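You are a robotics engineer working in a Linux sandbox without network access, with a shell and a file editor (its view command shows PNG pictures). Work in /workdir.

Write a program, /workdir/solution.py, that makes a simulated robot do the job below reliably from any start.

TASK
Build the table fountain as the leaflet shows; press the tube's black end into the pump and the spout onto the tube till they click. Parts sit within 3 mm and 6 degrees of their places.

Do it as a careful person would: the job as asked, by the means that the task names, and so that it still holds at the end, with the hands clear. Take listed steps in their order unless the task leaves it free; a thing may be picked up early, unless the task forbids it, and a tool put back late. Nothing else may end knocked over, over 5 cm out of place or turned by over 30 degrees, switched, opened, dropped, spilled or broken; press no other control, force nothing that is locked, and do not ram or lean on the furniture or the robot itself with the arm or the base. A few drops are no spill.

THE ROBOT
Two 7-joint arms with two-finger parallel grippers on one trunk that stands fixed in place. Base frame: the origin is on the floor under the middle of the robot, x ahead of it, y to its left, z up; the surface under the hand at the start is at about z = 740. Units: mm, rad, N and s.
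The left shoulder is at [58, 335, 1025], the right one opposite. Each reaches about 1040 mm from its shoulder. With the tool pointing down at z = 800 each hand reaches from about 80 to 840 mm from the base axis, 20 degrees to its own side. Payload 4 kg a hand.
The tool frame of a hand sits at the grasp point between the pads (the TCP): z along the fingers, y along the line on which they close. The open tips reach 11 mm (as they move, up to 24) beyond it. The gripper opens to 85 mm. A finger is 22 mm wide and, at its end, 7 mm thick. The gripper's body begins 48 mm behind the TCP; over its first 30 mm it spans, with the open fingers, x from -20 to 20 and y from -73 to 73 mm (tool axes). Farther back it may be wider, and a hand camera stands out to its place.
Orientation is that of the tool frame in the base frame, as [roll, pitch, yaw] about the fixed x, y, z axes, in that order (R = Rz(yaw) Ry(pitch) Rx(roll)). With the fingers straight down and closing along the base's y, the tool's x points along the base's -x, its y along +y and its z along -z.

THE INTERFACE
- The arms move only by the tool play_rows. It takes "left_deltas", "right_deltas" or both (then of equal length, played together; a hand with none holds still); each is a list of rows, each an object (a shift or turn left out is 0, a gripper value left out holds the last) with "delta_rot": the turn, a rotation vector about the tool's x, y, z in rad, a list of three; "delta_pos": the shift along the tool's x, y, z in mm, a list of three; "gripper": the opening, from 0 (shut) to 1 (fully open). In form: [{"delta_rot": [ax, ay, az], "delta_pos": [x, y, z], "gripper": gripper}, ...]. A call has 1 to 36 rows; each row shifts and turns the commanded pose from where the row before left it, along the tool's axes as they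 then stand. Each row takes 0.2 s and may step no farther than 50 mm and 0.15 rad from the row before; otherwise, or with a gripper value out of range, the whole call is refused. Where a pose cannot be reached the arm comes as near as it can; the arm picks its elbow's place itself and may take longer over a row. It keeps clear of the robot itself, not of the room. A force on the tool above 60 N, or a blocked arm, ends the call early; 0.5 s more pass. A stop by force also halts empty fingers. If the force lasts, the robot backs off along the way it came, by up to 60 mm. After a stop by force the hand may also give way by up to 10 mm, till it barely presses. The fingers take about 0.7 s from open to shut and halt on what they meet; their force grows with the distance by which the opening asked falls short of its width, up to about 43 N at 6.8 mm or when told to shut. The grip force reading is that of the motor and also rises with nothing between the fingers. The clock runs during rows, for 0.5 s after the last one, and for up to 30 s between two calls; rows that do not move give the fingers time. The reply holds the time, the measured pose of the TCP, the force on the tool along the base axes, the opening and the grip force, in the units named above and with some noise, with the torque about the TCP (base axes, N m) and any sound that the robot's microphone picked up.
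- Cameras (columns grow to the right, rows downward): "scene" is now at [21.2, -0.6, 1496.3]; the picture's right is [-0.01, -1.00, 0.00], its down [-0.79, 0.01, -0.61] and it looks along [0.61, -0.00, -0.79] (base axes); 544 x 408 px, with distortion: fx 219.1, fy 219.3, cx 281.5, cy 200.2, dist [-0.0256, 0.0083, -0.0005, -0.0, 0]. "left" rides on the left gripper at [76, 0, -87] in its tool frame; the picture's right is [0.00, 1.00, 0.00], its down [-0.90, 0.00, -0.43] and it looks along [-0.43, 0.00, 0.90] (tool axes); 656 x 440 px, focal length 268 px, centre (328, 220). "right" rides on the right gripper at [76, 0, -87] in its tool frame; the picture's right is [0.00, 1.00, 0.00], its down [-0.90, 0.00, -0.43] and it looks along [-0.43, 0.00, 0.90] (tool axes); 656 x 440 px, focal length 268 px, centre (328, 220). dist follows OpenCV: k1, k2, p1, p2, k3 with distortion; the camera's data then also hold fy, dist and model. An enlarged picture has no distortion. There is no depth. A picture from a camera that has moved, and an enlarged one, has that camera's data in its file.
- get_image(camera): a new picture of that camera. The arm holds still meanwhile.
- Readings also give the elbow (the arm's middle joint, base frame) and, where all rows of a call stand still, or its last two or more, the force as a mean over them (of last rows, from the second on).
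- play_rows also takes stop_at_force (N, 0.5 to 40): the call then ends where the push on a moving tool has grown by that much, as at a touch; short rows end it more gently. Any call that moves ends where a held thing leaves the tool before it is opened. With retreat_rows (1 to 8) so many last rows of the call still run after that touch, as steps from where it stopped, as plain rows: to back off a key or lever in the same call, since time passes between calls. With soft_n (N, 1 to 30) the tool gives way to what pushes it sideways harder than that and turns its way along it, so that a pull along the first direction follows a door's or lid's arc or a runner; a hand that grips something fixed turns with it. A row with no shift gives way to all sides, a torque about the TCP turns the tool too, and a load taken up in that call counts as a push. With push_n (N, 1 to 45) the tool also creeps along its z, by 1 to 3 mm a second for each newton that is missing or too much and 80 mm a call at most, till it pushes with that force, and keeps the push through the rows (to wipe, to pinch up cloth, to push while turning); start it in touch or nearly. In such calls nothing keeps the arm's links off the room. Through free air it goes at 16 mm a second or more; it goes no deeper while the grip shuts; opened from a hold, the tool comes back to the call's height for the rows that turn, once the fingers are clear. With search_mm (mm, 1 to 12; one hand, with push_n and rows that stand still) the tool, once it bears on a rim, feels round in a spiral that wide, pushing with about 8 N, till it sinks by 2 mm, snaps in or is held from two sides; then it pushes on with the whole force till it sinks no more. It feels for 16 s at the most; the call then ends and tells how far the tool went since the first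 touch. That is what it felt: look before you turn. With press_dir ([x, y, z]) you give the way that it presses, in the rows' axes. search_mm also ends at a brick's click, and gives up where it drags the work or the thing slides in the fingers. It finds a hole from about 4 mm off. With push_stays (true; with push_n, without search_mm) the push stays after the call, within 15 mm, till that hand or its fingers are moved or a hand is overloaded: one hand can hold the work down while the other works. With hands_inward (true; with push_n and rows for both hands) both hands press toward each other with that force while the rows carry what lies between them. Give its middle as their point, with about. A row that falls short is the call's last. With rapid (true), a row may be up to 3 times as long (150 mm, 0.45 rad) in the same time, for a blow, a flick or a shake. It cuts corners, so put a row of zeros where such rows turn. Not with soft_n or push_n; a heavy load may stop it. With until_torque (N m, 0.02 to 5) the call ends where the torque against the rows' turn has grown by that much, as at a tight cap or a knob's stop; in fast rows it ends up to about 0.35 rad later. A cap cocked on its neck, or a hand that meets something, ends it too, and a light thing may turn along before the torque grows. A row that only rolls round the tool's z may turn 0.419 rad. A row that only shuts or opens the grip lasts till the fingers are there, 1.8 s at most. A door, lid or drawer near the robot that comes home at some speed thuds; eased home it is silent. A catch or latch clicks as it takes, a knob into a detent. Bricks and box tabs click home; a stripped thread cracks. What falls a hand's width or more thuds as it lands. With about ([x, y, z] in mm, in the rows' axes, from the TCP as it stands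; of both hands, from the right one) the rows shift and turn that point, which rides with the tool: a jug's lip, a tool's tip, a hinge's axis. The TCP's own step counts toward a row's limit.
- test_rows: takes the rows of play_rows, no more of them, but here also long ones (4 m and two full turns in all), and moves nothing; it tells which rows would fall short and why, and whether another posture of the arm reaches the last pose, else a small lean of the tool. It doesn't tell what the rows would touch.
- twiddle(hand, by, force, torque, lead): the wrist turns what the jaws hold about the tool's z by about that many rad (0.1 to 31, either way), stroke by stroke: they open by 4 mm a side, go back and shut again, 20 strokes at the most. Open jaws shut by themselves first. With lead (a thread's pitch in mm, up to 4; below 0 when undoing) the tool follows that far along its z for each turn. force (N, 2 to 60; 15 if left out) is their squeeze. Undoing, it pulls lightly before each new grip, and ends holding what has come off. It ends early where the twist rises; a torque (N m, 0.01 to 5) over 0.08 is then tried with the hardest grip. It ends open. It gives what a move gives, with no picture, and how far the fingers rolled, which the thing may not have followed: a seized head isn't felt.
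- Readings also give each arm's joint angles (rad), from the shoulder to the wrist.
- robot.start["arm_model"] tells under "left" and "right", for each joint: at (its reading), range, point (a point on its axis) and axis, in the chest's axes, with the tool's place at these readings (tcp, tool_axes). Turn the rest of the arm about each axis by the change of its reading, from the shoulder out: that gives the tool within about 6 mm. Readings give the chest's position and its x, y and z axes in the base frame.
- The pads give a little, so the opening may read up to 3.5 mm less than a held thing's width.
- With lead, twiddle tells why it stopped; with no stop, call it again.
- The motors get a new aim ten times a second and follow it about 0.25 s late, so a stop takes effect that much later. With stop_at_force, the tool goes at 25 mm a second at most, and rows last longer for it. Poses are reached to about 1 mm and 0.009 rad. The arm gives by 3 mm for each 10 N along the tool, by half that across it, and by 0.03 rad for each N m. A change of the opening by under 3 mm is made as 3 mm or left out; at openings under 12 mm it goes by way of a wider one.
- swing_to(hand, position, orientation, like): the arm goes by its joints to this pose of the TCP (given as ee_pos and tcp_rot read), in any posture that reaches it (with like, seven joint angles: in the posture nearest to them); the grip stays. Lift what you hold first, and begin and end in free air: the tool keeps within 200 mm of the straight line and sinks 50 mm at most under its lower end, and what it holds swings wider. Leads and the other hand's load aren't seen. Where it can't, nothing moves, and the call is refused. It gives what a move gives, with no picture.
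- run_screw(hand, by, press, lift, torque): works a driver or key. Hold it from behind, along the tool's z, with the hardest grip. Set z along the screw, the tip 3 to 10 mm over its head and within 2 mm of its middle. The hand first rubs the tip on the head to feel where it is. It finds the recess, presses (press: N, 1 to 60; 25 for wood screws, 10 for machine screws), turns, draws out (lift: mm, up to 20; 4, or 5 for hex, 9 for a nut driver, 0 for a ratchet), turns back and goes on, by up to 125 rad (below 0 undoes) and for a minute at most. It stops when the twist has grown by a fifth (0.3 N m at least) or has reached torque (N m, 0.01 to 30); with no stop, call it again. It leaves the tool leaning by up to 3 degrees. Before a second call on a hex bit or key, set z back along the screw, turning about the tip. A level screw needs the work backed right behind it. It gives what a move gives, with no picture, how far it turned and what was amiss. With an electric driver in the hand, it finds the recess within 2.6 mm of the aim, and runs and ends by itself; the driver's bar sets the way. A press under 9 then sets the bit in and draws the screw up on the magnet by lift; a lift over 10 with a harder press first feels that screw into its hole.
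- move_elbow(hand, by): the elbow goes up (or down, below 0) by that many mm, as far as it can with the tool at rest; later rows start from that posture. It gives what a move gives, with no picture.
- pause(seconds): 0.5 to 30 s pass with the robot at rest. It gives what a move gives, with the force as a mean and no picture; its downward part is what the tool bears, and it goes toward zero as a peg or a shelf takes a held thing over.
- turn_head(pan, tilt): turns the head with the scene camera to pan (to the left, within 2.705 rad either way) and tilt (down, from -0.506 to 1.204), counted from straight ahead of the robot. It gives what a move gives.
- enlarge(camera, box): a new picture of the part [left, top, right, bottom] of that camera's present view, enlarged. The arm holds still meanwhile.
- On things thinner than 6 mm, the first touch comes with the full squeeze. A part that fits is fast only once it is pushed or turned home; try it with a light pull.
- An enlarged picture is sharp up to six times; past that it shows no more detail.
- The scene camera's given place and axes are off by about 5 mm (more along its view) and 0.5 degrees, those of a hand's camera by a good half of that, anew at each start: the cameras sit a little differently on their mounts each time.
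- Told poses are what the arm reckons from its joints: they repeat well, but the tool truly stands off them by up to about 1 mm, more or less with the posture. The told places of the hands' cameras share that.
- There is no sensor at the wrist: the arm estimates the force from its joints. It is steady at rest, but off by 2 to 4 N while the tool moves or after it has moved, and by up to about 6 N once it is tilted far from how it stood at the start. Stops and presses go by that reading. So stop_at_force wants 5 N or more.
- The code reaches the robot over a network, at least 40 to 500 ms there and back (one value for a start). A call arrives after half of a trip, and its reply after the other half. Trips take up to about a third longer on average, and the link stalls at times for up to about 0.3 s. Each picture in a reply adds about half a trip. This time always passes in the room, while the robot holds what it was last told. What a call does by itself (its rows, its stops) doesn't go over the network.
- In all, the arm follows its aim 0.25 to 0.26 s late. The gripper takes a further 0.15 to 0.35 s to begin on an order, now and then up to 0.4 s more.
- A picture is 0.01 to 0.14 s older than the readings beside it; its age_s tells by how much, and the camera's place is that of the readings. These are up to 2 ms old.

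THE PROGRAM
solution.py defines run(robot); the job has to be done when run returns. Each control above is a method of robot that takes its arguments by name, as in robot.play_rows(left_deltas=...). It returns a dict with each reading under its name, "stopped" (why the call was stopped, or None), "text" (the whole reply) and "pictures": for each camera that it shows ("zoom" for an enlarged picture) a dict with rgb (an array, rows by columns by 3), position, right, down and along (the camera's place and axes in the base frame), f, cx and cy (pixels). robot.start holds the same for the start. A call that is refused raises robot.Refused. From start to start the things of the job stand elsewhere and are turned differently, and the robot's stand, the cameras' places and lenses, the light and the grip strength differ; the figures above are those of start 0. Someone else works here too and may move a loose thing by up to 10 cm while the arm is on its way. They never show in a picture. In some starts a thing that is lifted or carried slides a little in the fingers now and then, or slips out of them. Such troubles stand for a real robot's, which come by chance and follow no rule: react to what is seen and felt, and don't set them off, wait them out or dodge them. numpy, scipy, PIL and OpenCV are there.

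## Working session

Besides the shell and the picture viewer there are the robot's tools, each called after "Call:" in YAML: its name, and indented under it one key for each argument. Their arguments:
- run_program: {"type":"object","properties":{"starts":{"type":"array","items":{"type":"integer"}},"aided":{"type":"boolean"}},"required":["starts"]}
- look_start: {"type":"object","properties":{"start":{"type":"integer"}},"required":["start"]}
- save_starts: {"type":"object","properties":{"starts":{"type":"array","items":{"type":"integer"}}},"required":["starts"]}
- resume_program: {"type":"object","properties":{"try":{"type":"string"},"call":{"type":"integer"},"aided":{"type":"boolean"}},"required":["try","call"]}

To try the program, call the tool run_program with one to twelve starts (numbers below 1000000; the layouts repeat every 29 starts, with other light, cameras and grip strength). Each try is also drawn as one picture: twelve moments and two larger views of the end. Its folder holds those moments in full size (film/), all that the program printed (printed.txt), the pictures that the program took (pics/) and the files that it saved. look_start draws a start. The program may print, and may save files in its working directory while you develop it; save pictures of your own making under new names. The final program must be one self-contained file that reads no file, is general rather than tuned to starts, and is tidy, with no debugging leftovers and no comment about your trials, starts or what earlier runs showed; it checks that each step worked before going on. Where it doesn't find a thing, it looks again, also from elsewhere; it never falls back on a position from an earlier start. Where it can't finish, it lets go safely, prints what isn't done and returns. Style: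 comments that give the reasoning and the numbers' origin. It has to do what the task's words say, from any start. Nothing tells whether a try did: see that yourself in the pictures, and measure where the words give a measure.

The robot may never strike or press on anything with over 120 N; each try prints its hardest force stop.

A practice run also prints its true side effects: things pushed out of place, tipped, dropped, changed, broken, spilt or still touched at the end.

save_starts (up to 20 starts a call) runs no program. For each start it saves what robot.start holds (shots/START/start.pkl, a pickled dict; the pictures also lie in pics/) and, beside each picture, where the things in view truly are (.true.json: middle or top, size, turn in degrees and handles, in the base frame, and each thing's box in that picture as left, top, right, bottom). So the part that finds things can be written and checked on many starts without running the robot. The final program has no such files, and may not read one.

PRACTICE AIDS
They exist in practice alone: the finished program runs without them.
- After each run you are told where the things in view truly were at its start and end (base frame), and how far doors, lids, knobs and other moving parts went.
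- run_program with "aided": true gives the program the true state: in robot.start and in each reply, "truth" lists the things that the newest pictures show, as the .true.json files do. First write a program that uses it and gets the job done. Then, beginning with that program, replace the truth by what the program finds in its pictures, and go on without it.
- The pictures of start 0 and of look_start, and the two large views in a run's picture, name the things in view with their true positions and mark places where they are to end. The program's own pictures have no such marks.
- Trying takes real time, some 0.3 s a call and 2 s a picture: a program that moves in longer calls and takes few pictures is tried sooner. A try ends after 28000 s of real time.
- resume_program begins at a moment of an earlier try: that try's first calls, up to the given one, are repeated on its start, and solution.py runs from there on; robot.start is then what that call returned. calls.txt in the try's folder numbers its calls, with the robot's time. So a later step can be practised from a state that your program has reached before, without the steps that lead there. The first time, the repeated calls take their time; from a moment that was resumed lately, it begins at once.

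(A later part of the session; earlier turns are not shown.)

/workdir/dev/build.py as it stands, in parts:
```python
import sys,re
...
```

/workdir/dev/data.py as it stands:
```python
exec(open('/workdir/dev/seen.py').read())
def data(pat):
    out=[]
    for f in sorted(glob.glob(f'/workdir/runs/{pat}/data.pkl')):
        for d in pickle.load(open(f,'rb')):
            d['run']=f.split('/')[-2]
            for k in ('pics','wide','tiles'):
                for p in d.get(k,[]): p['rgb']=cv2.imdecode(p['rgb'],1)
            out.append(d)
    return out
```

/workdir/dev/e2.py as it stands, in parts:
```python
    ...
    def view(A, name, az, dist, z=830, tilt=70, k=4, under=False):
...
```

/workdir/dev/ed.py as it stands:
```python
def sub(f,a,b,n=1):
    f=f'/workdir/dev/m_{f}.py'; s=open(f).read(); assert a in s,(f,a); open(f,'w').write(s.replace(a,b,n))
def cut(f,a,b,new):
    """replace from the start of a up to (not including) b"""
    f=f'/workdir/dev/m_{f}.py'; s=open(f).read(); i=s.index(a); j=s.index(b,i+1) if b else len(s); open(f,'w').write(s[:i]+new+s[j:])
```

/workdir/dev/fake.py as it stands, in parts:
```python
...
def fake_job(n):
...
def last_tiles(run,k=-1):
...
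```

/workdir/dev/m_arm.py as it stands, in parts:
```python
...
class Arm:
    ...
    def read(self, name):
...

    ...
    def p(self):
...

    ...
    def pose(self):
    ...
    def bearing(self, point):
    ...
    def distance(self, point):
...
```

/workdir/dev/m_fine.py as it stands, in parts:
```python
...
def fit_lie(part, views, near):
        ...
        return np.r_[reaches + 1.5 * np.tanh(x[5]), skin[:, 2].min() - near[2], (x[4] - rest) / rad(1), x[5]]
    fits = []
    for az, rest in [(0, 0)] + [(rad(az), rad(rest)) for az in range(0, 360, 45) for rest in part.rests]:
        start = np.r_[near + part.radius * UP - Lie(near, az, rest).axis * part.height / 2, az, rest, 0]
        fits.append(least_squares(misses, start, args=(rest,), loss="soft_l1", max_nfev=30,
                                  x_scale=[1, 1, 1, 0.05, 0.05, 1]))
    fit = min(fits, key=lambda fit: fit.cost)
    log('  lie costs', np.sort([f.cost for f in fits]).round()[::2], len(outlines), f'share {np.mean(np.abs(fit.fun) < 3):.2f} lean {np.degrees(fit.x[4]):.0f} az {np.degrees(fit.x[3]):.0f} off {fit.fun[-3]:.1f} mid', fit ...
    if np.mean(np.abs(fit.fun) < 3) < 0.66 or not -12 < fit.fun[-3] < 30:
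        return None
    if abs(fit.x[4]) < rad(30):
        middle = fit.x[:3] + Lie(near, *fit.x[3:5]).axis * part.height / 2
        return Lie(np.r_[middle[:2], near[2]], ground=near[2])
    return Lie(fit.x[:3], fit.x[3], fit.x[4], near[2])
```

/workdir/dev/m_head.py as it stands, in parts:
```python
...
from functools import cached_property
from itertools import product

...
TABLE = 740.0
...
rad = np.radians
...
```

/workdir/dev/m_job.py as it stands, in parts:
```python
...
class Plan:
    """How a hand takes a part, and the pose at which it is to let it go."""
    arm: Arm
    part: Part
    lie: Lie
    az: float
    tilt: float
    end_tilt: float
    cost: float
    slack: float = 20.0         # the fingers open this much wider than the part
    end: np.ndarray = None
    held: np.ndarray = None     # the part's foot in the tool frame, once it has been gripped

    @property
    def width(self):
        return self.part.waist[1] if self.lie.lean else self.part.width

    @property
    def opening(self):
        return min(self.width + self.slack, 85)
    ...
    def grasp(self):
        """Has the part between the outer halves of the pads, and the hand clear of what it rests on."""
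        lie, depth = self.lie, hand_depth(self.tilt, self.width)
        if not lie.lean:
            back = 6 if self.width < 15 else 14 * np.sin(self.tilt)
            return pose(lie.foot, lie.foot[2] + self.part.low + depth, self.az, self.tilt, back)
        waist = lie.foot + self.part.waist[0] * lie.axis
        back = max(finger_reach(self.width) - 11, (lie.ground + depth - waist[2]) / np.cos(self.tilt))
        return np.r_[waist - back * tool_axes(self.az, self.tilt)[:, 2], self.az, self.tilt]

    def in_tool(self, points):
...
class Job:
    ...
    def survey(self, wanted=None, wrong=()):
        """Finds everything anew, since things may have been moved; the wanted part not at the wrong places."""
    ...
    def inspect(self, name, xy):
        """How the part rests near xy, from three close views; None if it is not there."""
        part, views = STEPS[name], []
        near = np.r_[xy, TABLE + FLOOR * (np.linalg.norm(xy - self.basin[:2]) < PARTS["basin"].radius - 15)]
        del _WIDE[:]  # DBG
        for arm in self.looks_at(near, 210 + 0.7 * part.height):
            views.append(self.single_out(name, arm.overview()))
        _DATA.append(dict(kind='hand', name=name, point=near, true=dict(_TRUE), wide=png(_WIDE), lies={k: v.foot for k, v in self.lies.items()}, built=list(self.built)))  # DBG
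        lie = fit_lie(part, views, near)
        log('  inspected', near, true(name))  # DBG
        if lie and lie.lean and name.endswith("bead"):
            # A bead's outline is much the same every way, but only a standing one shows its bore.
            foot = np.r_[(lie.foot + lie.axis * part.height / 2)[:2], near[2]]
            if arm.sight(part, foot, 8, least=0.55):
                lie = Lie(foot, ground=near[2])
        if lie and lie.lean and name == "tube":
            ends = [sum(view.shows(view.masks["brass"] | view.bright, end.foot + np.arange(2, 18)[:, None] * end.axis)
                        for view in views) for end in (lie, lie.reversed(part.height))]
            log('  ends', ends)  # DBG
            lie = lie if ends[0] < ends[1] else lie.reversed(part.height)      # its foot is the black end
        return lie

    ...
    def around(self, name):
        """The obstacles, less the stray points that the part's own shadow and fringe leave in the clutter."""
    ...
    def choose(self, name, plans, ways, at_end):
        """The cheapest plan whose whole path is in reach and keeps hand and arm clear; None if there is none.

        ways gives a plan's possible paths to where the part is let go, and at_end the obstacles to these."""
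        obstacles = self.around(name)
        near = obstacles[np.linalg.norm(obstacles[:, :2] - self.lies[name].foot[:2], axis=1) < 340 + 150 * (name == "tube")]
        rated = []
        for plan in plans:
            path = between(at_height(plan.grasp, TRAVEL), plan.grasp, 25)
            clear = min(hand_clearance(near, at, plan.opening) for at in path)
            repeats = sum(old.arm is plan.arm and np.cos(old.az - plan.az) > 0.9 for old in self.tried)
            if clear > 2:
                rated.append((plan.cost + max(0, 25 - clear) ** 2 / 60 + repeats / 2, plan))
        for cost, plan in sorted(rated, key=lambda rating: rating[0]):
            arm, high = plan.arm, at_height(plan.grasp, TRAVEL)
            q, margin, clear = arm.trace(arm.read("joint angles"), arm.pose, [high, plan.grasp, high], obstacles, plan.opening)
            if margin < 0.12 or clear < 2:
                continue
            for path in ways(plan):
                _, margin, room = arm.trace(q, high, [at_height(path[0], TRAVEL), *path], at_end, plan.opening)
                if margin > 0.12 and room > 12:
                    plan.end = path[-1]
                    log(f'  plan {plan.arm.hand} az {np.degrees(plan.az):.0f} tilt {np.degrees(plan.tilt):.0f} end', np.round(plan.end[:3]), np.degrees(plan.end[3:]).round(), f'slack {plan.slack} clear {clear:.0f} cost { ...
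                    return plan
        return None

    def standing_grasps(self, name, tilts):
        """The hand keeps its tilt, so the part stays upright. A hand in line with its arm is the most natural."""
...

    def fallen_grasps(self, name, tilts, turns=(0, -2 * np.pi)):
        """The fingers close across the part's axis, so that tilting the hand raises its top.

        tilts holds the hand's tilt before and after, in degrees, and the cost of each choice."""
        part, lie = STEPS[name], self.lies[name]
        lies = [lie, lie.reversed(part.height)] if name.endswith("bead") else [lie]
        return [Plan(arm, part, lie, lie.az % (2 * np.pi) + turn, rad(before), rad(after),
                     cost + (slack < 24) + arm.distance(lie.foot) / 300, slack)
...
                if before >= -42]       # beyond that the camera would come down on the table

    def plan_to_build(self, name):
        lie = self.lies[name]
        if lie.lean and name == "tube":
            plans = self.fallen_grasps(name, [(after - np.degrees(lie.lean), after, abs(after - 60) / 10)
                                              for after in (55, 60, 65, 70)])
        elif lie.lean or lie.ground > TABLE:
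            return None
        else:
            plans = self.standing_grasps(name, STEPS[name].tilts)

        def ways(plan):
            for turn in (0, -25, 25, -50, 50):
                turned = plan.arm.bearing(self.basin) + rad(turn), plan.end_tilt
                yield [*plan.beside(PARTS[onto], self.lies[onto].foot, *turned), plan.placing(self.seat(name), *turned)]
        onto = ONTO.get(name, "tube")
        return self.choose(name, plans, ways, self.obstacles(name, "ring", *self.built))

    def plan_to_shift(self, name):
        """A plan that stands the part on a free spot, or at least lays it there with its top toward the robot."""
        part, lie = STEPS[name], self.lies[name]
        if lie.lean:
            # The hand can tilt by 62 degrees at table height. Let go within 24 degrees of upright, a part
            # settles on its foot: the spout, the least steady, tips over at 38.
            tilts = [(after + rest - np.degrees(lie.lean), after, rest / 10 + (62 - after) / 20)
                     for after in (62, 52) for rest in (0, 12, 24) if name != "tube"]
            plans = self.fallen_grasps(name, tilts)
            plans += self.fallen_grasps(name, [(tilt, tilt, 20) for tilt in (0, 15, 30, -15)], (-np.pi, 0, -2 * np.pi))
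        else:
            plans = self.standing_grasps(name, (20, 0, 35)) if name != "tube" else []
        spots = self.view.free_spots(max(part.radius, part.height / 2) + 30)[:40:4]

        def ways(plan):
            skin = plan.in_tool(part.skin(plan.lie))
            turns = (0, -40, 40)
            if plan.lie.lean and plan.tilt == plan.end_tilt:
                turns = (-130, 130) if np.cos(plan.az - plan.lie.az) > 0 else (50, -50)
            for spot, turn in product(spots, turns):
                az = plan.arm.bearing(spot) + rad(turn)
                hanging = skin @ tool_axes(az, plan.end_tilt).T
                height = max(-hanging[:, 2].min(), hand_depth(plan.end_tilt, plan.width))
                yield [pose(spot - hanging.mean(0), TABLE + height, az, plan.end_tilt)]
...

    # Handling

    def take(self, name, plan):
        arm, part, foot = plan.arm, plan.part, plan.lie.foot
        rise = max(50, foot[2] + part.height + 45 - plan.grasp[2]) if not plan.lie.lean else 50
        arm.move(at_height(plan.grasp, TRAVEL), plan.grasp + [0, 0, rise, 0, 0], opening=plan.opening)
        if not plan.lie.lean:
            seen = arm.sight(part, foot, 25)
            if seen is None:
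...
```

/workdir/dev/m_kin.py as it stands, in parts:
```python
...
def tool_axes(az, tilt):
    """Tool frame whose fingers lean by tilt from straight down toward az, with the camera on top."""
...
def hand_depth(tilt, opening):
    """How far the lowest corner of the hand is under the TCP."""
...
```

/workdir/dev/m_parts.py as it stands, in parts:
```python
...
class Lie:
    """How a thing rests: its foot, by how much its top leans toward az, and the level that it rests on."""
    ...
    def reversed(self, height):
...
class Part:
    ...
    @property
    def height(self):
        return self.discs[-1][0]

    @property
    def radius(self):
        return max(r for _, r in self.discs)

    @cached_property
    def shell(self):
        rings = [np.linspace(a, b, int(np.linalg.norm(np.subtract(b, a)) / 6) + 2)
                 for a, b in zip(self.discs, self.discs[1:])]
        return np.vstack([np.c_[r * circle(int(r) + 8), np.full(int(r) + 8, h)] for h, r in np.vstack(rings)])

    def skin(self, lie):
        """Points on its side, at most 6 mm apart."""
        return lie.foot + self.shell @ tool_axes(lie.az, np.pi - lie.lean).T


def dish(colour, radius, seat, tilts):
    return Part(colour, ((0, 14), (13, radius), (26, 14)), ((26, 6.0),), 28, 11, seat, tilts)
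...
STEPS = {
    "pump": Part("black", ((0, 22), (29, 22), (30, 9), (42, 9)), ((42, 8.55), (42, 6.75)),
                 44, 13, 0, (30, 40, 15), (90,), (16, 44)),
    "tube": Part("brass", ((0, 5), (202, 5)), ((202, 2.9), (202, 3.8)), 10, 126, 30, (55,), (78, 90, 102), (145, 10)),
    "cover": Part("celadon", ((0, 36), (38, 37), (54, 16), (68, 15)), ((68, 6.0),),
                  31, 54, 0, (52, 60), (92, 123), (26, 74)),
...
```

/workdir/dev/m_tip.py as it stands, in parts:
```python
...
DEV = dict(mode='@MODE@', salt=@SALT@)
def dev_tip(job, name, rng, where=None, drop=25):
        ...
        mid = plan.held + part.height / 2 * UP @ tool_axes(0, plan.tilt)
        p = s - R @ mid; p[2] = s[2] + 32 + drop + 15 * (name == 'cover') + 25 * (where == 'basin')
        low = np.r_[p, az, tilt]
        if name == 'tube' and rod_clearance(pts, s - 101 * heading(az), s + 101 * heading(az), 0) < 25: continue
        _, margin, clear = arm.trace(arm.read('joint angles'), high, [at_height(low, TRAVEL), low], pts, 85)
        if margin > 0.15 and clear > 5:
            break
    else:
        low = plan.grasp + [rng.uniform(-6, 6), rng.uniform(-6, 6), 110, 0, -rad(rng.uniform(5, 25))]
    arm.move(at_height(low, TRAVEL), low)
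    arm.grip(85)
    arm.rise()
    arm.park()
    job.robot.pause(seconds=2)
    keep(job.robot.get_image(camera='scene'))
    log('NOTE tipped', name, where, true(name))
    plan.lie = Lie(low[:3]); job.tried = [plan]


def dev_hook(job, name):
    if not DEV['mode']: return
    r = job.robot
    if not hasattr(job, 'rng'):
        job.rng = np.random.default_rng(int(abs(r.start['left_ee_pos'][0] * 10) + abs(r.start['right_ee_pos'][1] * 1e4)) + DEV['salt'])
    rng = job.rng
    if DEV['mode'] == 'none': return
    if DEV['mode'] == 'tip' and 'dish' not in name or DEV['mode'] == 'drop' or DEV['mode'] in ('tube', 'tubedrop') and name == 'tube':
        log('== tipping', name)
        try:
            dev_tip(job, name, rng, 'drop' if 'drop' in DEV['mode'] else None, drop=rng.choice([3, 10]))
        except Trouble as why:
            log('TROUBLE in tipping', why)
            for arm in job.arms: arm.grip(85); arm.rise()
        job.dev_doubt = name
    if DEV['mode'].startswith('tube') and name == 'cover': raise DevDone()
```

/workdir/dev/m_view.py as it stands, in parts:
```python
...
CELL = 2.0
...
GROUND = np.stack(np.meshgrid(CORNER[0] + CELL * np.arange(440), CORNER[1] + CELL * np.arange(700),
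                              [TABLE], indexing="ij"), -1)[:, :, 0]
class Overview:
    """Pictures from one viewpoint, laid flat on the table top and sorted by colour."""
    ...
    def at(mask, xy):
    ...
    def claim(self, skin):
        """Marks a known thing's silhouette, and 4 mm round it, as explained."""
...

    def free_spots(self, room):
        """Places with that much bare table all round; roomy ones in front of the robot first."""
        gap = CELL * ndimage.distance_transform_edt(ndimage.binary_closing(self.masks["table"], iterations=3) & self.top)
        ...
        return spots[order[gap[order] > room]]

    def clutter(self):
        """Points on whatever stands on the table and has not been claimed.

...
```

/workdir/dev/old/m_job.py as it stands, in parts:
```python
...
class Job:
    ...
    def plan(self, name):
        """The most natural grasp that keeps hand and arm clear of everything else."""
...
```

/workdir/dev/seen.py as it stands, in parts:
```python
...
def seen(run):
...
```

Call:
run_program:
  starts: [1,8,9,10,13,18]
  aided: true

```text
start 1: the program ran to its end; ended at 443 s after 209 calls; force stops 0; side effects: none; picture: runs/016_start1/film.png
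truly, at the start (base frame, mm): cordless fountain pump middle [574.0, 361.0, 761.0], turned 140.0 degrees; pump cover middle [642.0, 253.0, 774.0], turned 64.0 degrees; large fountain dish middle [549.0, -258.0, 753.0], turned -52.0 degrees; middle fountain dish middle [724.0, -156.0, 753.0], turned -95.0 degrees; brown glazed bead middle [480.0, 309.0, 752.0], turned -123.0 degrees; small fountain dish middle [750.0, 220.0, 753.0], turned -90.0 degrees; blue glazed bead middle [418.0, 146.0, 752.0], turned 39.0 degrees; brass riser tube middle [765.0, 328.0, 847.0], turned 109.0 degrees; bud spout middle [420.0, 48.0, 758.0], turned 64.0 degrees; middle mould piece middle [570.0, -408.0, 779.0], turned 80.0 degrees; fountain basin middle [630.0, 70.0, 765.0], turned -90.0 degrees; keyed mould end middle [530.0, -502.0, 779.0], turned -80.0 degrees; tube block middle [765.0, 328.0, 757.0], turned -71.0 degrees; socketed mould end middle [650.0, -495.0, 779.0], turned -102.0 degrees
truly, at the end (base frame, mm): cordless fountain pump middle [630.0, 70.0, 770.0], turned 117.0 degrees; pump cover middle [642.0, 253.0, 774.0], turned 64.0 degrees; large fountain dish middle [549.0, -258.0, 753.0], turned -52.0 degrees; white glazed bead middle [755.0, 501.0, 752.0], turned 87.0 degrees; middle fountain dish middle [724.0, -156.0, 753.0], turned -95.0 degrees; brown glazed bead middle [480.0, 309.0, 752.0], turned -123.0 degrees; small fountain dish middle [750.0, 220.0, 753.0], turned -90.0 degrees; blue glazed bead middle [418.0, 146.0, 752.0], turned 39.0 degrees; brass riser tube middle [804.0, 337.0, 776.0], turned 111.0 degrees; bud spout middle [420.0, 48.0, 758.0], turned 64.0 degrees; keyed mould end middle [530.0, -502.0, 779.0], turned -80.0 degrees; middle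 mould piece middle [570.0, -408.0, 779.0], turned 80.0 degrees; slip funnel middle [525.0, -625.0, 769.0], turned -90.0 degrees; socketed mould end middle [650.0, -495.0, 779.0], turned -102.0 degrees; slip funnel middle [525.0, -671.0, 769.0], turned -90.0 degrees; slip funnel middle [525.0, -717.0, 769.0], turned -90.0 degrees
truly, parts that move: door lever turns from 0 (shut) to 40 (open) degrees: -0 at the start, -0 to -0 on the way, -0 at the end
tube: no grasp is clear
tube: no grasp is clear
tube: no grasp is clear
tube: no grasp is clear
tube: no grasp is clear
tube: no grasp is clear
tube: no grasp is clear
tube: no grasp is clear

start 8: the program ran to its end; ended at 774 s after 430 calls; force stops 0; side effects: none; picture: runs/016_start8/film.png
truly, at the start (base frame, mm): cordless fountain pump middle [455.0, -75.0, 761.0], turned -170.0 degrees; pump cover middle [562.0, 305.0, 774.0], turned -171.0 degrees; large fountain dish middle [549.0, -265.0, 753.0], turned 47.0 degrees; white glazed bead middle [814.0, 289.0, 752.0], turned -72.0 degrees; middle fountain dish middle [735.0, -155.0, 753.0], turned -90.0 degrees; brown glazed bead middle [366.0, 196.0, 752.0], turned -7.0 degrees; small fountain dish middle [697.0, 190.0, 753.0], turned -87.0 degrees; blue glazed bead middle [737.0, 422.0, 752.0], turned 154.0 degrees; brass riser tube middle [735.0, 281.0, 847.0], turned 93.0 degrees; bud spout middle [770.0, -261.0, 758.0], turned -101.0 degrees; middle mould piece middle [570.0, -458.0, 779.0], turned 80.0 degrees; fountain basin middle [630.0, 20.0, 765.0], turned -90.0 degrees; keyed mould end middle [530.0, -551.0, 779.0], turned -80.0 degrees; socketed mould end middle [650.0, -545.0, 779.0], turned -102.0 degrees
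truly, at the end (base frame, mm): cordless fountain pump middle [630.0, 19.0, 770.0], turned 66.0 degrees; pump cover middle [562.0, 305.0, 774.0], turned -171.0 degrees; large fountain dish middle [549.0, -265.0, 753.0], turned 47.0 degrees; white glazed bead middle [814.0, 289.0, 752.0], turned -72.0 degrees; middle fountain dish middle [735.0, -155.0, 753.0], turned -90.0 degrees; brown glazed bead middle [366.0, 196.0, 752.0], turned -7.0 degrees; small fountain dish middle [697.0, 190.0, 753.0], turned -87.0 degrees; blue glazed bead middle [737.0, 422.0, 752.0], turned 154.0 degrees; brass riser tube middle [844.0, 267.0, 764.0], turned 80.0 degrees; bud spout middle [770.0, -261.0, 758.0], turned -101.0 degrees; keyed mould end middle [530.0, -551.0, 779.0], turned -80.0 degrees; middle mould piece middle [570.0, -458.0, 779.0], turned 80.0 degrees; slip funnel middle [525.0, -675.0, 769.0], turned -90.0 degrees; socketed mould end middle [650.0, -545.0, 779.0], turned -102.0 degrees; slip funnel middle [525.0, -721.0, 769.0], turned -90.0 degrees
truly, parts that move: door lever turns from 0 (shut) to 40 (open) degrees: -0 at the start, -0 to -0 on the way, -0 at the end
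tube: no grasp is clear
tube: no grasp is clear
tube: no grasp is clear
tube: no grasp is clear
tube: no grasp is clear
tube: no grasp is clear
tube: no grasp is clear
tube: no grasp is clear

start 9: the program ran to its end; ended at 904 s after 554 calls; force stops 0; side effects: none; picture: runs/016_start9/film.png
truly, at the start (base frame, mm): cordless fountain pump middle [466.0, 238.0, 761.0], turned 88.0 degrees; pump cover middle [586.0, 196.0, 774.0], turned -84.0 degrees; large fountain dish middle [527.0, -316.0, 753.0], turned 16.0 degrees; white glazed bead middle [701.0, 338.0, 752.0], turned -125.0 degrees; middle fountain dish middle [720.0, -234.0, 753.0], turned 107.0 degrees; brown glazed bead middle [592.0, 308.0, 752.0], turned 155.0 degrees; small fountain dish middle [858.0, 265.0, 753.0], turned -166.0 degrees; blue glazed bead middle [438.0, 324.0, 752.0], turned 153.0 degrees; brass riser tube middle [710.0, 235.0, 847.0], turned 90.0 degrees; bud spout middle [398.0, 19.0, 758.0], turned 147.0 degrees; fountain basin middle [630.0, -30.0, 765.0], turned -90.0 degrees; tube block middle [710.0, 235.0, 757.0], turned -90.0 degrees; middle mould piece middle [570.0, -508.0, 779.0], turned 80.0 degrees; keyed mould end middle [531.0, -601.0, 779.0], turned -80.0 degrees
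truly, at the end (base frame, mm): cordless fountain pump middle [631.0, -29.0, 770.0], turned 160.0 degrees; pump cover middle [586.0, 196.0, 774.0], turned -84.0 degrees; large fountain dish middle [527.0, -316.0, 753.0], turned 16.0 degrees; white glazed bead middle [701.0, 338.0, 752.0], turned -125.0 degrees; middle fountain dish middle [720.0, -234.0, 753.0], turned 107.0 degrees; brown glazed bead middle [592.0, 308.0, 752.0], turned 155.0 degrees; small fountain dish middle [858.0, 265.0, 753.0], turned -166.0 degrees; blue glazed bead middle [438.0, 324.0, 752.0], turned 153.0 degrees; brass riser tube middle [807.0, 220.0, 765.0], turned 72.0 degrees; bud spout middle [398.0, 19.0, 758.0], turned 147.0 degrees; middle mould piece middle [570.0, -508.0, 779.0], turned 80.0 degrees; keyed mould end middle [531.0, -601.0, 779.0], turned -80.0 degrees; socketed mould end middle [650.0, -595.0, 779.0], turned -102.0 degrees; slip funnel middle [525.0, -725.0, 769.0], turned -90.0 degrees
truly, parts that move: door lever turns from 0 (shut) to 40 (open) degrees: -0 at the start, -0 to -0 on the way, -0 at the end
tube: it was not found
tube: it was not found
tube: it was not found
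tube: it was not found
tube: it was not found
tube: it was not found
tube: it was not found
tube: it was not found

start 10: the program ran to its end; ended at 375 s after 189 calls; force stops 0; side effects: none; picture: runs/016_start10/film.png
truly, at the start (base frame, mm): cordless fountain pump middle [452.0, 381.0, 761.0], turned -114.0 degrees; pump cover middle [550.0, 277.0, 774.0], turned 88.0 degrees; large fountain dish middle [490.0, -300.0, 753.0], turned 120.0 degrees; white glazed bead middle [442.0, 172.0, 752.0], turned 147.0 degrees; middle fountain dish middle [719.0, -186.0, 753.0], turned -96.0 degrees; brown glazed bead middle [760.0, 339.0, 752.0], turned -77.0 degrees; small fountain dish middle [750.0, 170.0, 753.0], turned -90.0 degrees; blue glazed bead middle [588.0, 404.0, 752.0], turned 162.0 degrees; brass riser tube middle [646.0, 219.0, 847.0], turned 118.0 degrees; bud spout middle [394.0, -122.0, 758.0], turned -79.0 degrees; tube block middle [646.0, 219.0, 757.0], turned -62.0 degrees; fountain basin middle [630.0, 20.0, 765.0], turned -90.0 degrees
truly, at the end (base frame, mm): cordless fountain pump middle [631.0, 21.0, 770.0], turned 127.0 degrees; pump cover middle [550.0, 277.0, 774.0], turned 88.0 degrees; large fountain dish middle [490.0, -300.0, 753.0], turned 120.0 degrees; white glazed bead middle [442.0, 172.0, 752.0], turned 147.0 degrees; middle fountain dish middle [719.0, -186.0, 753.0], turned -96.0 degrees; brown glazed bead middle [760.0, 339.0, 752.0], turned -77.0 degrees; small fountain dish middle [750.0, 170.0, 753.0], turned -90.0 degrees; blue glazed bead middle [588.0, 404.0, 752.0], turned 162.0 degrees; brass riser tube middle [746.0, 248.0, 764.0], turned 104.0 degrees; bud spout middle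 [394.0, -122.0, 758.0], turned -79.0 degrees; keyed mould end middle [530.0, -551.0, 779.0], turned -80.0 degrees; middle mould piece middle [570.0, -458.0, 779.0], turned 80.0 degrees; slip funnel middle [525.0, -675.0, 769.0], turned -90.0 degrees; socketed mould end middle [650.0, -545.0, 779.0], turned -102.0 degrees; slip funnel middle [525.0, -721.0, 769.0], turned -90.0 degrees
truly, parts that move: door lever turns from 0 (shut) to 40 (open) degrees: -0 at the start, -0 to -0 on the way, -0 at the end
tube: no grasp is clear
tube: no grasp is clear
tube: no grasp is clear
tube: no grasp is clear
tube: no grasp is clear
tube: no grasp is clear
tube: no grasp is clear
tube: no grasp is clear

start 13: the program ran to its end; ended at 549 s after 273 calls; force stops 0; side effects: none; picture: runs/016_start13/film.png
truly, at the start (base frame, mm): cordless fountain pump middle [388.0, 321.0, 761.0], turned -24.0 degrees; pump cover middle [589.0, 182.0, 774.0], turned 10.0 degrees; large fountain dish middle [579.0, -268.0, 753.0], turned -89.0 degrees; white glazed bead middle [337.0, 97.0, 752.0], turned 46.0 degrees; middle fountain dish middle [725.0, -216.0, 753.0], turned -88.0 degrees; brown glazed bead middle [445.0, 202.0, 752.0], turned 166.0 degrees; small fountain dish middle [725.0, 129.0, 753.0], turned -85.0 degrees; blue glazed bead middle [584.0, 275.0, 752.0], turned -149.0 degrees; brass riser tube middle [708.0, 231.0, 847.0], turned 96.0 degrees; bud spout middle [401.0, -144.0, 758.0], turned 13.0 degrees; tube block middle [708.0, 231.0, 757.0], turned -84.0 degrees; fountain basin middle [630.0, -30.0, 765.0], turned -90.0 degrees
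truly, at the end (base frame, mm): cordless fountain pump middle [630.0, -30.0, 770.0], turned 3.0 degrees; pump cover middle [589.0, 182.0, 774.0], turned 10.0 degrees; large fountain dish middle [579.0, -268.0, 753.0], turned -89.0 degrees; white glazed bead middle [337.0, 97.0, 752.0], turned 46.0 degrees; middle fountain dish middle [725.0, -216.0, 753.0], turned -88.0 degrees; brown glazed bead middle [445.0, 202.0, 752.0], turned 166.0 degrees; small fountain dish middle [725.0, 129.0, 753.0], turned -85.0 degrees; blue glazed bead middle [584.0, 275.0, 752.0], turned -149.0 degrees; brass riser tube middle [810.0, 219.0, 764.0], turned 82.0 degrees; bud spout middle [401.0, -144.0, 758.0], turned 13.0 degrees; middle mould piece middle [570.0, -508.0, 779.0], turned 80.0 degrees; keyed mould end middle [531.0, -601.0, 779.0], turned -80.0 degrees; socketed mould end middle [650.0, -595.0, 779.0], turned -102.0 degrees; slip funnel middle [525.0, -725.0, 769.0], turned -90.0 degrees
truly, parts that move: door lever turns from 0 (shut) to 40 (open) degrees: -0 at the start, -0 to -0 on the way, -0 at the end
tube: no grasp is clear
tube: no grasp is clear
tube: no grasp is clear
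tube: no grasp is clear
tube: no grasp is clear
tube: no grasp is clear
tube: no grasp is clear
tube: no grasp is clear

start 18: the program ran to its end; ended at 1104 s after 679 calls; force stops 0; side effects: none; picture: runs/016_start18/film.png
truly, at the start (base frame, mm): cordless fountain pump middle [703.0, 334.0, 761.0], turned -129.0 degrees; pump cover middle [849.0, 189.0, 774.0], turned 93.0 degrees; large fountain dish middle [528.0, -292.0, 753.0], turned -83.0 degrees; white glazed bead middle [568.0, 184.0, 752.0], turned -79.0 degrees; middle fountain dish middle [708.0, -319.0, 753.0], turned -85.0 degrees; brown glazed bead middle [776.0, 314.0, 752.0], turned 34.0 degrees; small fountain dish middle [768.0, 89.0, 753.0], turned -89.0 degrees; blue glazed bead middle [503.0, 118.0, 752.0], turned 166.0 degrees; brass riser tube middle [682.0, 189.0, 847.0], turned 54.0 degrees; bud spout middle [523.0, -53.0, 758.0], turned -78.0 degrees; tube block middle [682.0, 189.0, 757.0], turned -126.0 degrees; fountain basin middle [680.0, -80.0, 765.0], turned -90.0 degrees
truly, at the end (base frame, mm): cordless fountain pump middle [681.0, -80.0, 770.0], turned -147.0 degrees; pump cover middle [849.0, 189.0, 774.0], turned 93.0 degrees; large fountain dish middle [528.0, -292.0, 753.0], turned -83.0 degrees; white glazed bead middle [568.0, 184.0, 752.0], turned -79.0 degrees; middle fountain dish middle [708.0, -319.0, 753.0], turned -85.0 degrees; brown glazed bead middle [776.0, 314.0, 752.0], turned 34.0 degrees; small fountain dish middle [768.0, 89.0, 753.0], turned -89.0 degrees; blue glazed bead middle [503.0, 118.0, 752.0], turned 166.0 degrees; brass riser tube middle [780.0, 163.0, 765.0], turned 78.0 degrees; bud spout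 middle [523.0, -53.0, 758.0], turned -78.0 degrees; middle mould piece middle [620.0, -558.0, 779.0], turned 80.0 degrees; keyed mould end middle [581.0, -651.0, 779.0], turned -80.0 degrees
truly, parts that move: door lever turns from 0 (shut) to 40 (open) degrees: -0 at the start, -0 to -0 on the way, -0 at the end
tube: it was not found
tube: it was not found
tube: it was not found
tube: it was not found
tube: it was not found
tube: it was not found
tube: it was not found
tube: no grasp is clear
```

```bash
cd /workdir; python3 dev/rec.py '016_*' '== tube' 1 | cut -c1-150;  python3 /tmp/t1.py '016_*' tube
```

```text
## 016_start1
== tube 0
 places [[824, 359], [803, 227], [736, 212], [542, -672]] TRUE [804, 337] z [737, 815] tilt 108
 lie 3 share 0.93 lean 108 az 0 off -4.1 mid [805.2 340.07 771.57]
 inspected [824.12 359.42 740. ] TRUE [804, 337] z [737, 815] tilt 108
 ends [np.float64(0), np.float64(2.625)]
TROUBLE no grasp is clear TRUE [804, 337] z [737, 815] tilt 108
## 016_start8
== tube 0
 places [[682, 174], [873, 273], [545, -690]] TRUE [844, 267] z [738, 789] tilt 101
 lie 3 share 0.19 lean 100 az 722 off -207.5 mid [873.28 279.92 554.49]
 inspected [681.66 173.91 740. ] TRUE [844, 267] z [738, 789] tilt 101
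 lie 3 share 0.67 lean 80 az 172 off -1.4 mid [845.48 268.05 760.45]
 inspected [872.92 273.1 740. ] TRUE [844, 267] z [738, 789] tilt 101
 ends [np.float64(3), np.float64(0.125)]
TROUBLE no grasp is clear TRUE [844, 267] z [738, 789] tilt 101
## 016_start9
== tube 0
 places [[816, 228], [542, -713]] TRUE [807, 220] z [739, 791] tilt 102
 lie 3 share 0.52 lean 90 az 162 off 28 mid [789.81 226.09 773.35]
 inspected [816. 227.55 740. ] TRUE [807, 220] z [739, 791] tilt 102
 lie 2 share 0.43 lean -8 az 23 off -91.5 mid [ 532.18 -720.82 749.2 ]
 inspected [ 541.98 -713.36 740. ] TRUE [807, 220] z [739, 791] tilt 102
 places [[806, 217]] TRUE [807, 220] z [739, 791] tilt 102
 places [[790, 229]] TRUE [807, 220] z [739, 791] tilt 102
 lie 3 share 0.52 lean 85 az 164 off 9.3 mid [805.5 220.19 763.54]
 inspected [790.42 229.38 740. ] TRUE [807, 220] z [739, 791] tilt 102
 places [[811, 232]] TRUE [807, 220] z [739, 791] tilt 102
 places [[772, 259]] TRUE [807, 220] z [739, 791] tilt 102
 lie 3 share 0.20 lean 80 az -16 off 1.5 mid [784.49 228.86 763.58]
 inspected [771.8 259.19 740. ] TRUE [807, 220] z [739, 791] tilt 102
 places [] TRUE [807, 220] z [739, 791] tilt 102
 places [] TRUE [807, 220] z [739, 791] tilt 102
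TROUBLE it was not found TRUE [807, 220] z [739, 791] tilt 102
## 016_start10
== tube 0
 places [[739, 249], [749, 167], [553, -692]] TRUE [746, 248] z [739, 790] tilt 101
 lie 3 share 0.95 lean 99 az 16 off 0.7 mid [742.04 248.32 760.67]
 inspected [738.99 248.71 740. ] TRUE [746, 248] z [739, 790] tilt 101
 ends [np.float64(0.0625), np.float64(3)]
TROUBLE no grasp is clear TRUE [746, 248] z [739, 790] tilt 101
## 016_start13
== tube 0
 places [[814, 224], [710, 121], [545, -712]] TRUE [810, 219] z [739, 790] tilt 101
 lie 3 share 0.43 lean 99 az 353 off 6.8 mid [797.1 221.28 767.51]
 inspected [813.53 223.96 740. ] TRUE [810, 219] z [739, 790] tilt 101
 lie 3 share 0.11 lean 91 az 175 off -56 mid [805.98 220.4 690.75]
 inspected [709.81 121.06 740. ] TRUE [810, 219] z [739, 790] tilt 101
 lie 2 share 0.39 lean -19 az -13 off -92.8 mid [ 539.34 -724.24 744.19]
 inspected [ 544.86 -711.53 740. ] TRUE [810, 219] z [739, 790] tilt 101
 places [[807, 215]] TRUE [810, 219] z [739, 790] tilt 101
 places [[782, 224]] TRUE [810, 219] z [739, 790] tilt 101
 lie 3 share 0.80 lean 98 az -6 off 0.7 mid [805.17 220.42 759.41]
 inspected [782.41 223.97 740. ] TRUE [810, 219] z [739, 790] tilt 101
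 ends [np.float64(0.1875), np.float64(3)]
TROUBLE no grasp is clear TRUE [810, 219] z [739, 790] tilt 101
## 016_start18
== tube 0
 places [[792, 173], [747, 82]] TRUE [780, 163] z [739, 791] tilt 102
 lie 3 share 0.17 lean 86 az -20 off 8.9 mid [768.17 171.19 760.26]
 inspected [792.34 172.54 740. ] TRUE [780, 163] z [739, 791] tilt 102
 lie 3 share 0.33 lean 90 az 344 off -7.3 mid [780.57 162.36 737.73]
 inspected [747.49 82.01 740. ] TRUE [780, 163] z [739, 791] tilt 102
 places [[778, 159], [784, 121]] TRUE [780, 163] z [739, 791] tilt 102
 lie 3 share 0.17 lean 88 az 343 off 0.4 mid [777.75 161.19 748.54]
 inspected [784.22 121.03 740. ] TRUE [780, 163] z [739, 791] tilt 102
 places [[786, 163], [774, 124]] TRUE [780, 163] z [739, 791] tilt 102
 places [[777, 172], [764, 81]] TRUE [780, 163] z [739, 791] tilt 102
 places [[770, 186], [787, 64]] TRUE [780, 163] z [739, 791] tilt 102
 lie 3 share 0.39 lean 84 az 341 off 0.4 mid [771.52 166.8 754.9 ]
 inspected [770.14 186.42 740. ] TRUE [780, 163] z [739, 791] tilt 102
 lie 3 share 0.35 lean 90 az 166 off -26.1 mid [791.46 156.96 719.03]
 inspected [787.16 63.8 740. ] TRUE [780, 163] z [739, 791] tilt 102
 places [] TRUE [780, 163] z [739, 791] tilt 102
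 places [] TRUE [780, 163] z [739, 791] tilt 102
TROUBLE it was not found TRUE [780, 163] z [739, 791] tilt 102
('016_start1', 'tube') 3 [804.0, 337.0, 776.0] 108
('016_start10', 'tube') 3 [746.0, 248.0, 764.0] 101
('016_start13', 'tube') 3 [810.0, 219.0, 764.0] 101
('016_start18', 'tube') 3 [780.0, 163.0, 765.0] 102
('016_start8', 'tube') 3 [844.0, 267.0, 764.0] 101
('016_start9', 'tube') 3 [807.0, 220.0, 765.0] 102
```

View /tmp/a.png

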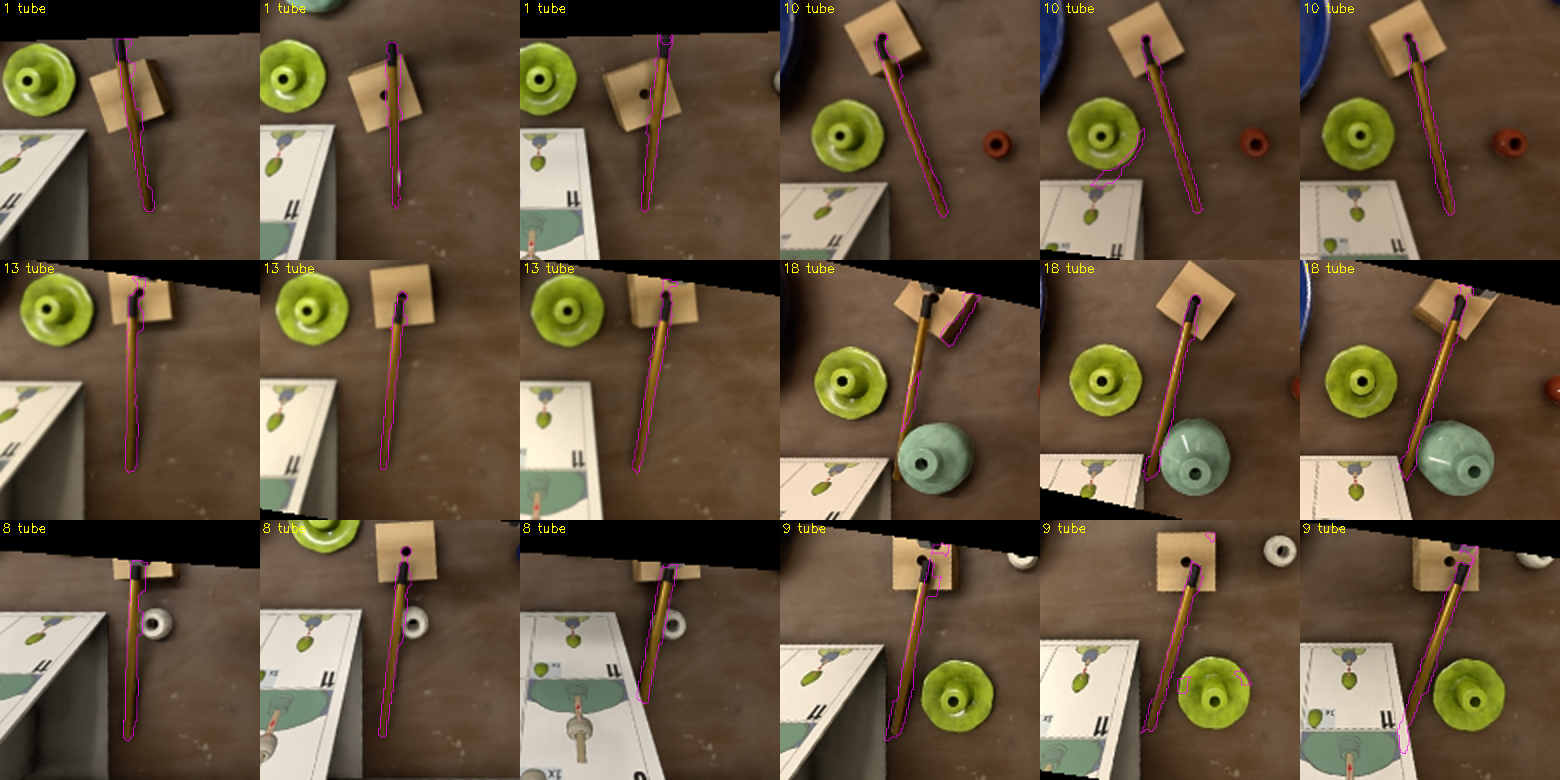

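```bash
cd /workdir; cat > /tmp/e.py <<'EOF'
exec(open('/workdir/dev/ed.py').read())
cut('view','    def free_spots','    def clutter','''    @cached_property
    def gap(self):
        """How far the bare table reaches all round each place."""
        return CELL * ndimage.distance_transform_edt(ndimage.binary_closing(self.masks["table"], iterations=3) & self.top)

    def free_spots(self, room):
        """Places with that much bare table all round; roomy ones in front of the robot first."""
        spots, gap = GROUND[::16, ::16].reshape(-1, 3), self.gap[::16, ::16].ravel()
        order = np.argsort(np.linalg.norm((spots[:, :2] - [560, 0]) * [1, 0.3], axis=1) - 3 * np.minimum(gap, room + 70))
        return spots[order[gap[order] > room]]

''')
sub('fine','''    if np.mean(np.abs(fit.fun) < 3) < 0.66 or''','''    # Dark spots beside the tube's black end can make it seem a little longer than it is.
    if np.mean(np.abs(fit.fun) < max(3, part.height / 25)) < 0.66 or''')
sub('job','''    end: np.ndarray = None
''','''    lower: float = 0.0          # a fallen part is gripped this far below its waist
    end: np.ndarray = None
''')
sub('job','waist = lie.foot + self.part.waist[0] * lie.axis','waist = lie.foot + (self.part.waist[0] - self.lower) * lie.axis')
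cut('job','    def fallen_grasps','    def plan_to_build','''    def fallen_grasps(self, name, tilts, turns=(0, -2 * np.pi), lower=0):
        """The fingers close across the part's axis, so that tilting the hand raises its top.

        tilts holds the hand's tilt before and after, in degrees, and the cost of each choice."""
        part, lie = STEPS[name], self.lies[name]
        lies = [lie, lie.reversed(part.height)] if name.endswith("bead") else [lie]
        return [Plan(arm, part, lie, lie.az % (2 * np.pi) + turn, rad(before), rad(after),
                     cost + (slack < 24) + arm.distance(lie.foot) / 300, slack, lower)
                for arm, lie, (before, after, cost), turn, slack in product(self.arms, lies, tilts, turns, (24, 14))
                if before >= -42]       # beyond that the camera would come down on the table

''')
cut('job','''            plans += self.fallen_grasps(name, [(tilt''','    # Handling','''            for lower in (20, 45, 70, 95) if name == "tube" else (0,):
                plans += self.fallen_grasps(name, [(tilt, tilt, 20) for tilt in (0, 15, 30, -15)],
                                            (-np.pi, 0, -2 * np.pi), lower)
        else:
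            plans = self.standing_grasps(name, (20, 0, 35)) if name != "tube" else []
        spots, bare = self.view.free_spots(part.radius + 30), self.view.gap > 22

        def ways(plan):
            skin, turns = plan.in_tool(part.skin(plan.lie)), (0, -40, 40)
            if plan.lie.lean and plan.tilt == plan.end_tilt:
                turns = (-130, 130, -95, 95) if np.cos(plan.az - plan.lie.az) > 0 else (50, -50, 85, -85)
            for spot, turn in product(spots[::2], turns):
                az = plan.arm.bearing(spot) + rad(turn)
                hanging = skin @ tool_axes(az, plan.end_tilt).T
                height = max(-hanging[:, 2].min(), hand_depth(plan.end_tilt, plan.width))
                end = pose(spot - hanging.mean(0), TABLE + height, az, plan.end_tilt)
                if plan.arm.side * spot[1] > -150 and self.view.at(bare, (end[:3] + hanging)[:, :2]).all():
                    yield [end]
        return self.choose(name, plans, ways, self.around(name))

''')
sub('job','for path in ways(plan):','for path in islice(ways(plan), 20):')
sub('head','import product','import islice, product')
sub('job','210 + 0.7 * part.height','210 + part.height')
sub('tip',"""        low = plan.grasp + [rng.uniform(-6, 6), rng.uniform(-6, 6), 110, 0, -rad(rng.uniform(5, 25))]
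""","""        low = plan.grasp + [rng.uniform(-6, 6), rng.uniform(-6, 6), 110, 0, -rad(rng.uniform(5, 25))]
        if name == 'tube': low = plan.grasp + [rng.uniform(-8, 8), rng.uniform(-8, 8), rng.uniform(50, 130), 0, rad(rng.uniform(-2, 2))]
""")
sub('tip',"or DEV['mode'] == 'drop' or","or DEV['mode'] == 'drop' and name not in ('tube', 'pump') or")
EOF
python3 /tmp/e.py; python3 dev/build.py mode=drop
cat > /tmp/p.py <<'EOF'
exec(open('/workdir/dev/fake.py').read())
import re
log=lambda *a: print(*a) if 'plan' in a[0] else None
for n,b,mid,az,lean in ((1,(630,70),(804,337,776),0,108),(8,(630,20),(844,267,764),-8,101),(9,(630,-30),(807,220,765),-17,102),(10,(630,20),(746,248,764),16,101),(13,(630,-30),(810,219,764),-6,101),(18,(680,-80),(780,163,765),-15,102)):
    job=fake_job(n); tiles=last_tiles(f'016_start{n}')
    job.scene_view=lambda: Overview(tiles)
    job.basin=np.array([*b,740.]); job.built=['pump']
    job.survey(); print(n,'tube' in job.lies,'block' in job.lies)
    lie=Lie(np.zeros(3),rad(az),rad(lean)); lie.foot=np.array(mid)-lie.axis*101
    job.lies['tube']=lie; job.view.open=job.view.seen.copy()
    for o in job.lies: job.view.claim(job.skin(o))
    job.clutter=job.view.clutter()
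    t=time.time(); p=job.plan_to_build('tube') or job.plan_to_shift('tube'); print('  ',p and p.lower,round(time.time()-t,1))
EOF
python3 /tmp/p.py
```

```text
1350 lines
1 False True
  plan left az 0 tilt 30 end [489. -80. 796.] [-142.   30.] slack 14 clear 8 cost 28.0
   70 2.7
8 False True
  plan left az -8 tilt 30 end [467. 137. 786.] [-128.   30.] slack 24 clear 9 cost 26.7
   95 2.4
9 False True
  plan left az -17 tilt 15 end [475.  72. 790.] [102.  15.] slack 24 clear 16 cost 23.5
   95 2.3
10 True True
  plan left az 16 tilt 15 end [451.  82. 783.] [-131.   15.] slack 14 clear 13 cost 25.4
   70 2.1
13 False True
  plan left az -6 tilt 30 end [425.  17. 781.] [-140.   30.] slack 24 clear 27 cost 22.2
   70 2.2
18 False True
  plan left az -15 tilt 30 end [459. 238. 783.] [-147.   30.] slack 24 clear 11 cost 25.2
   70 3.1
```

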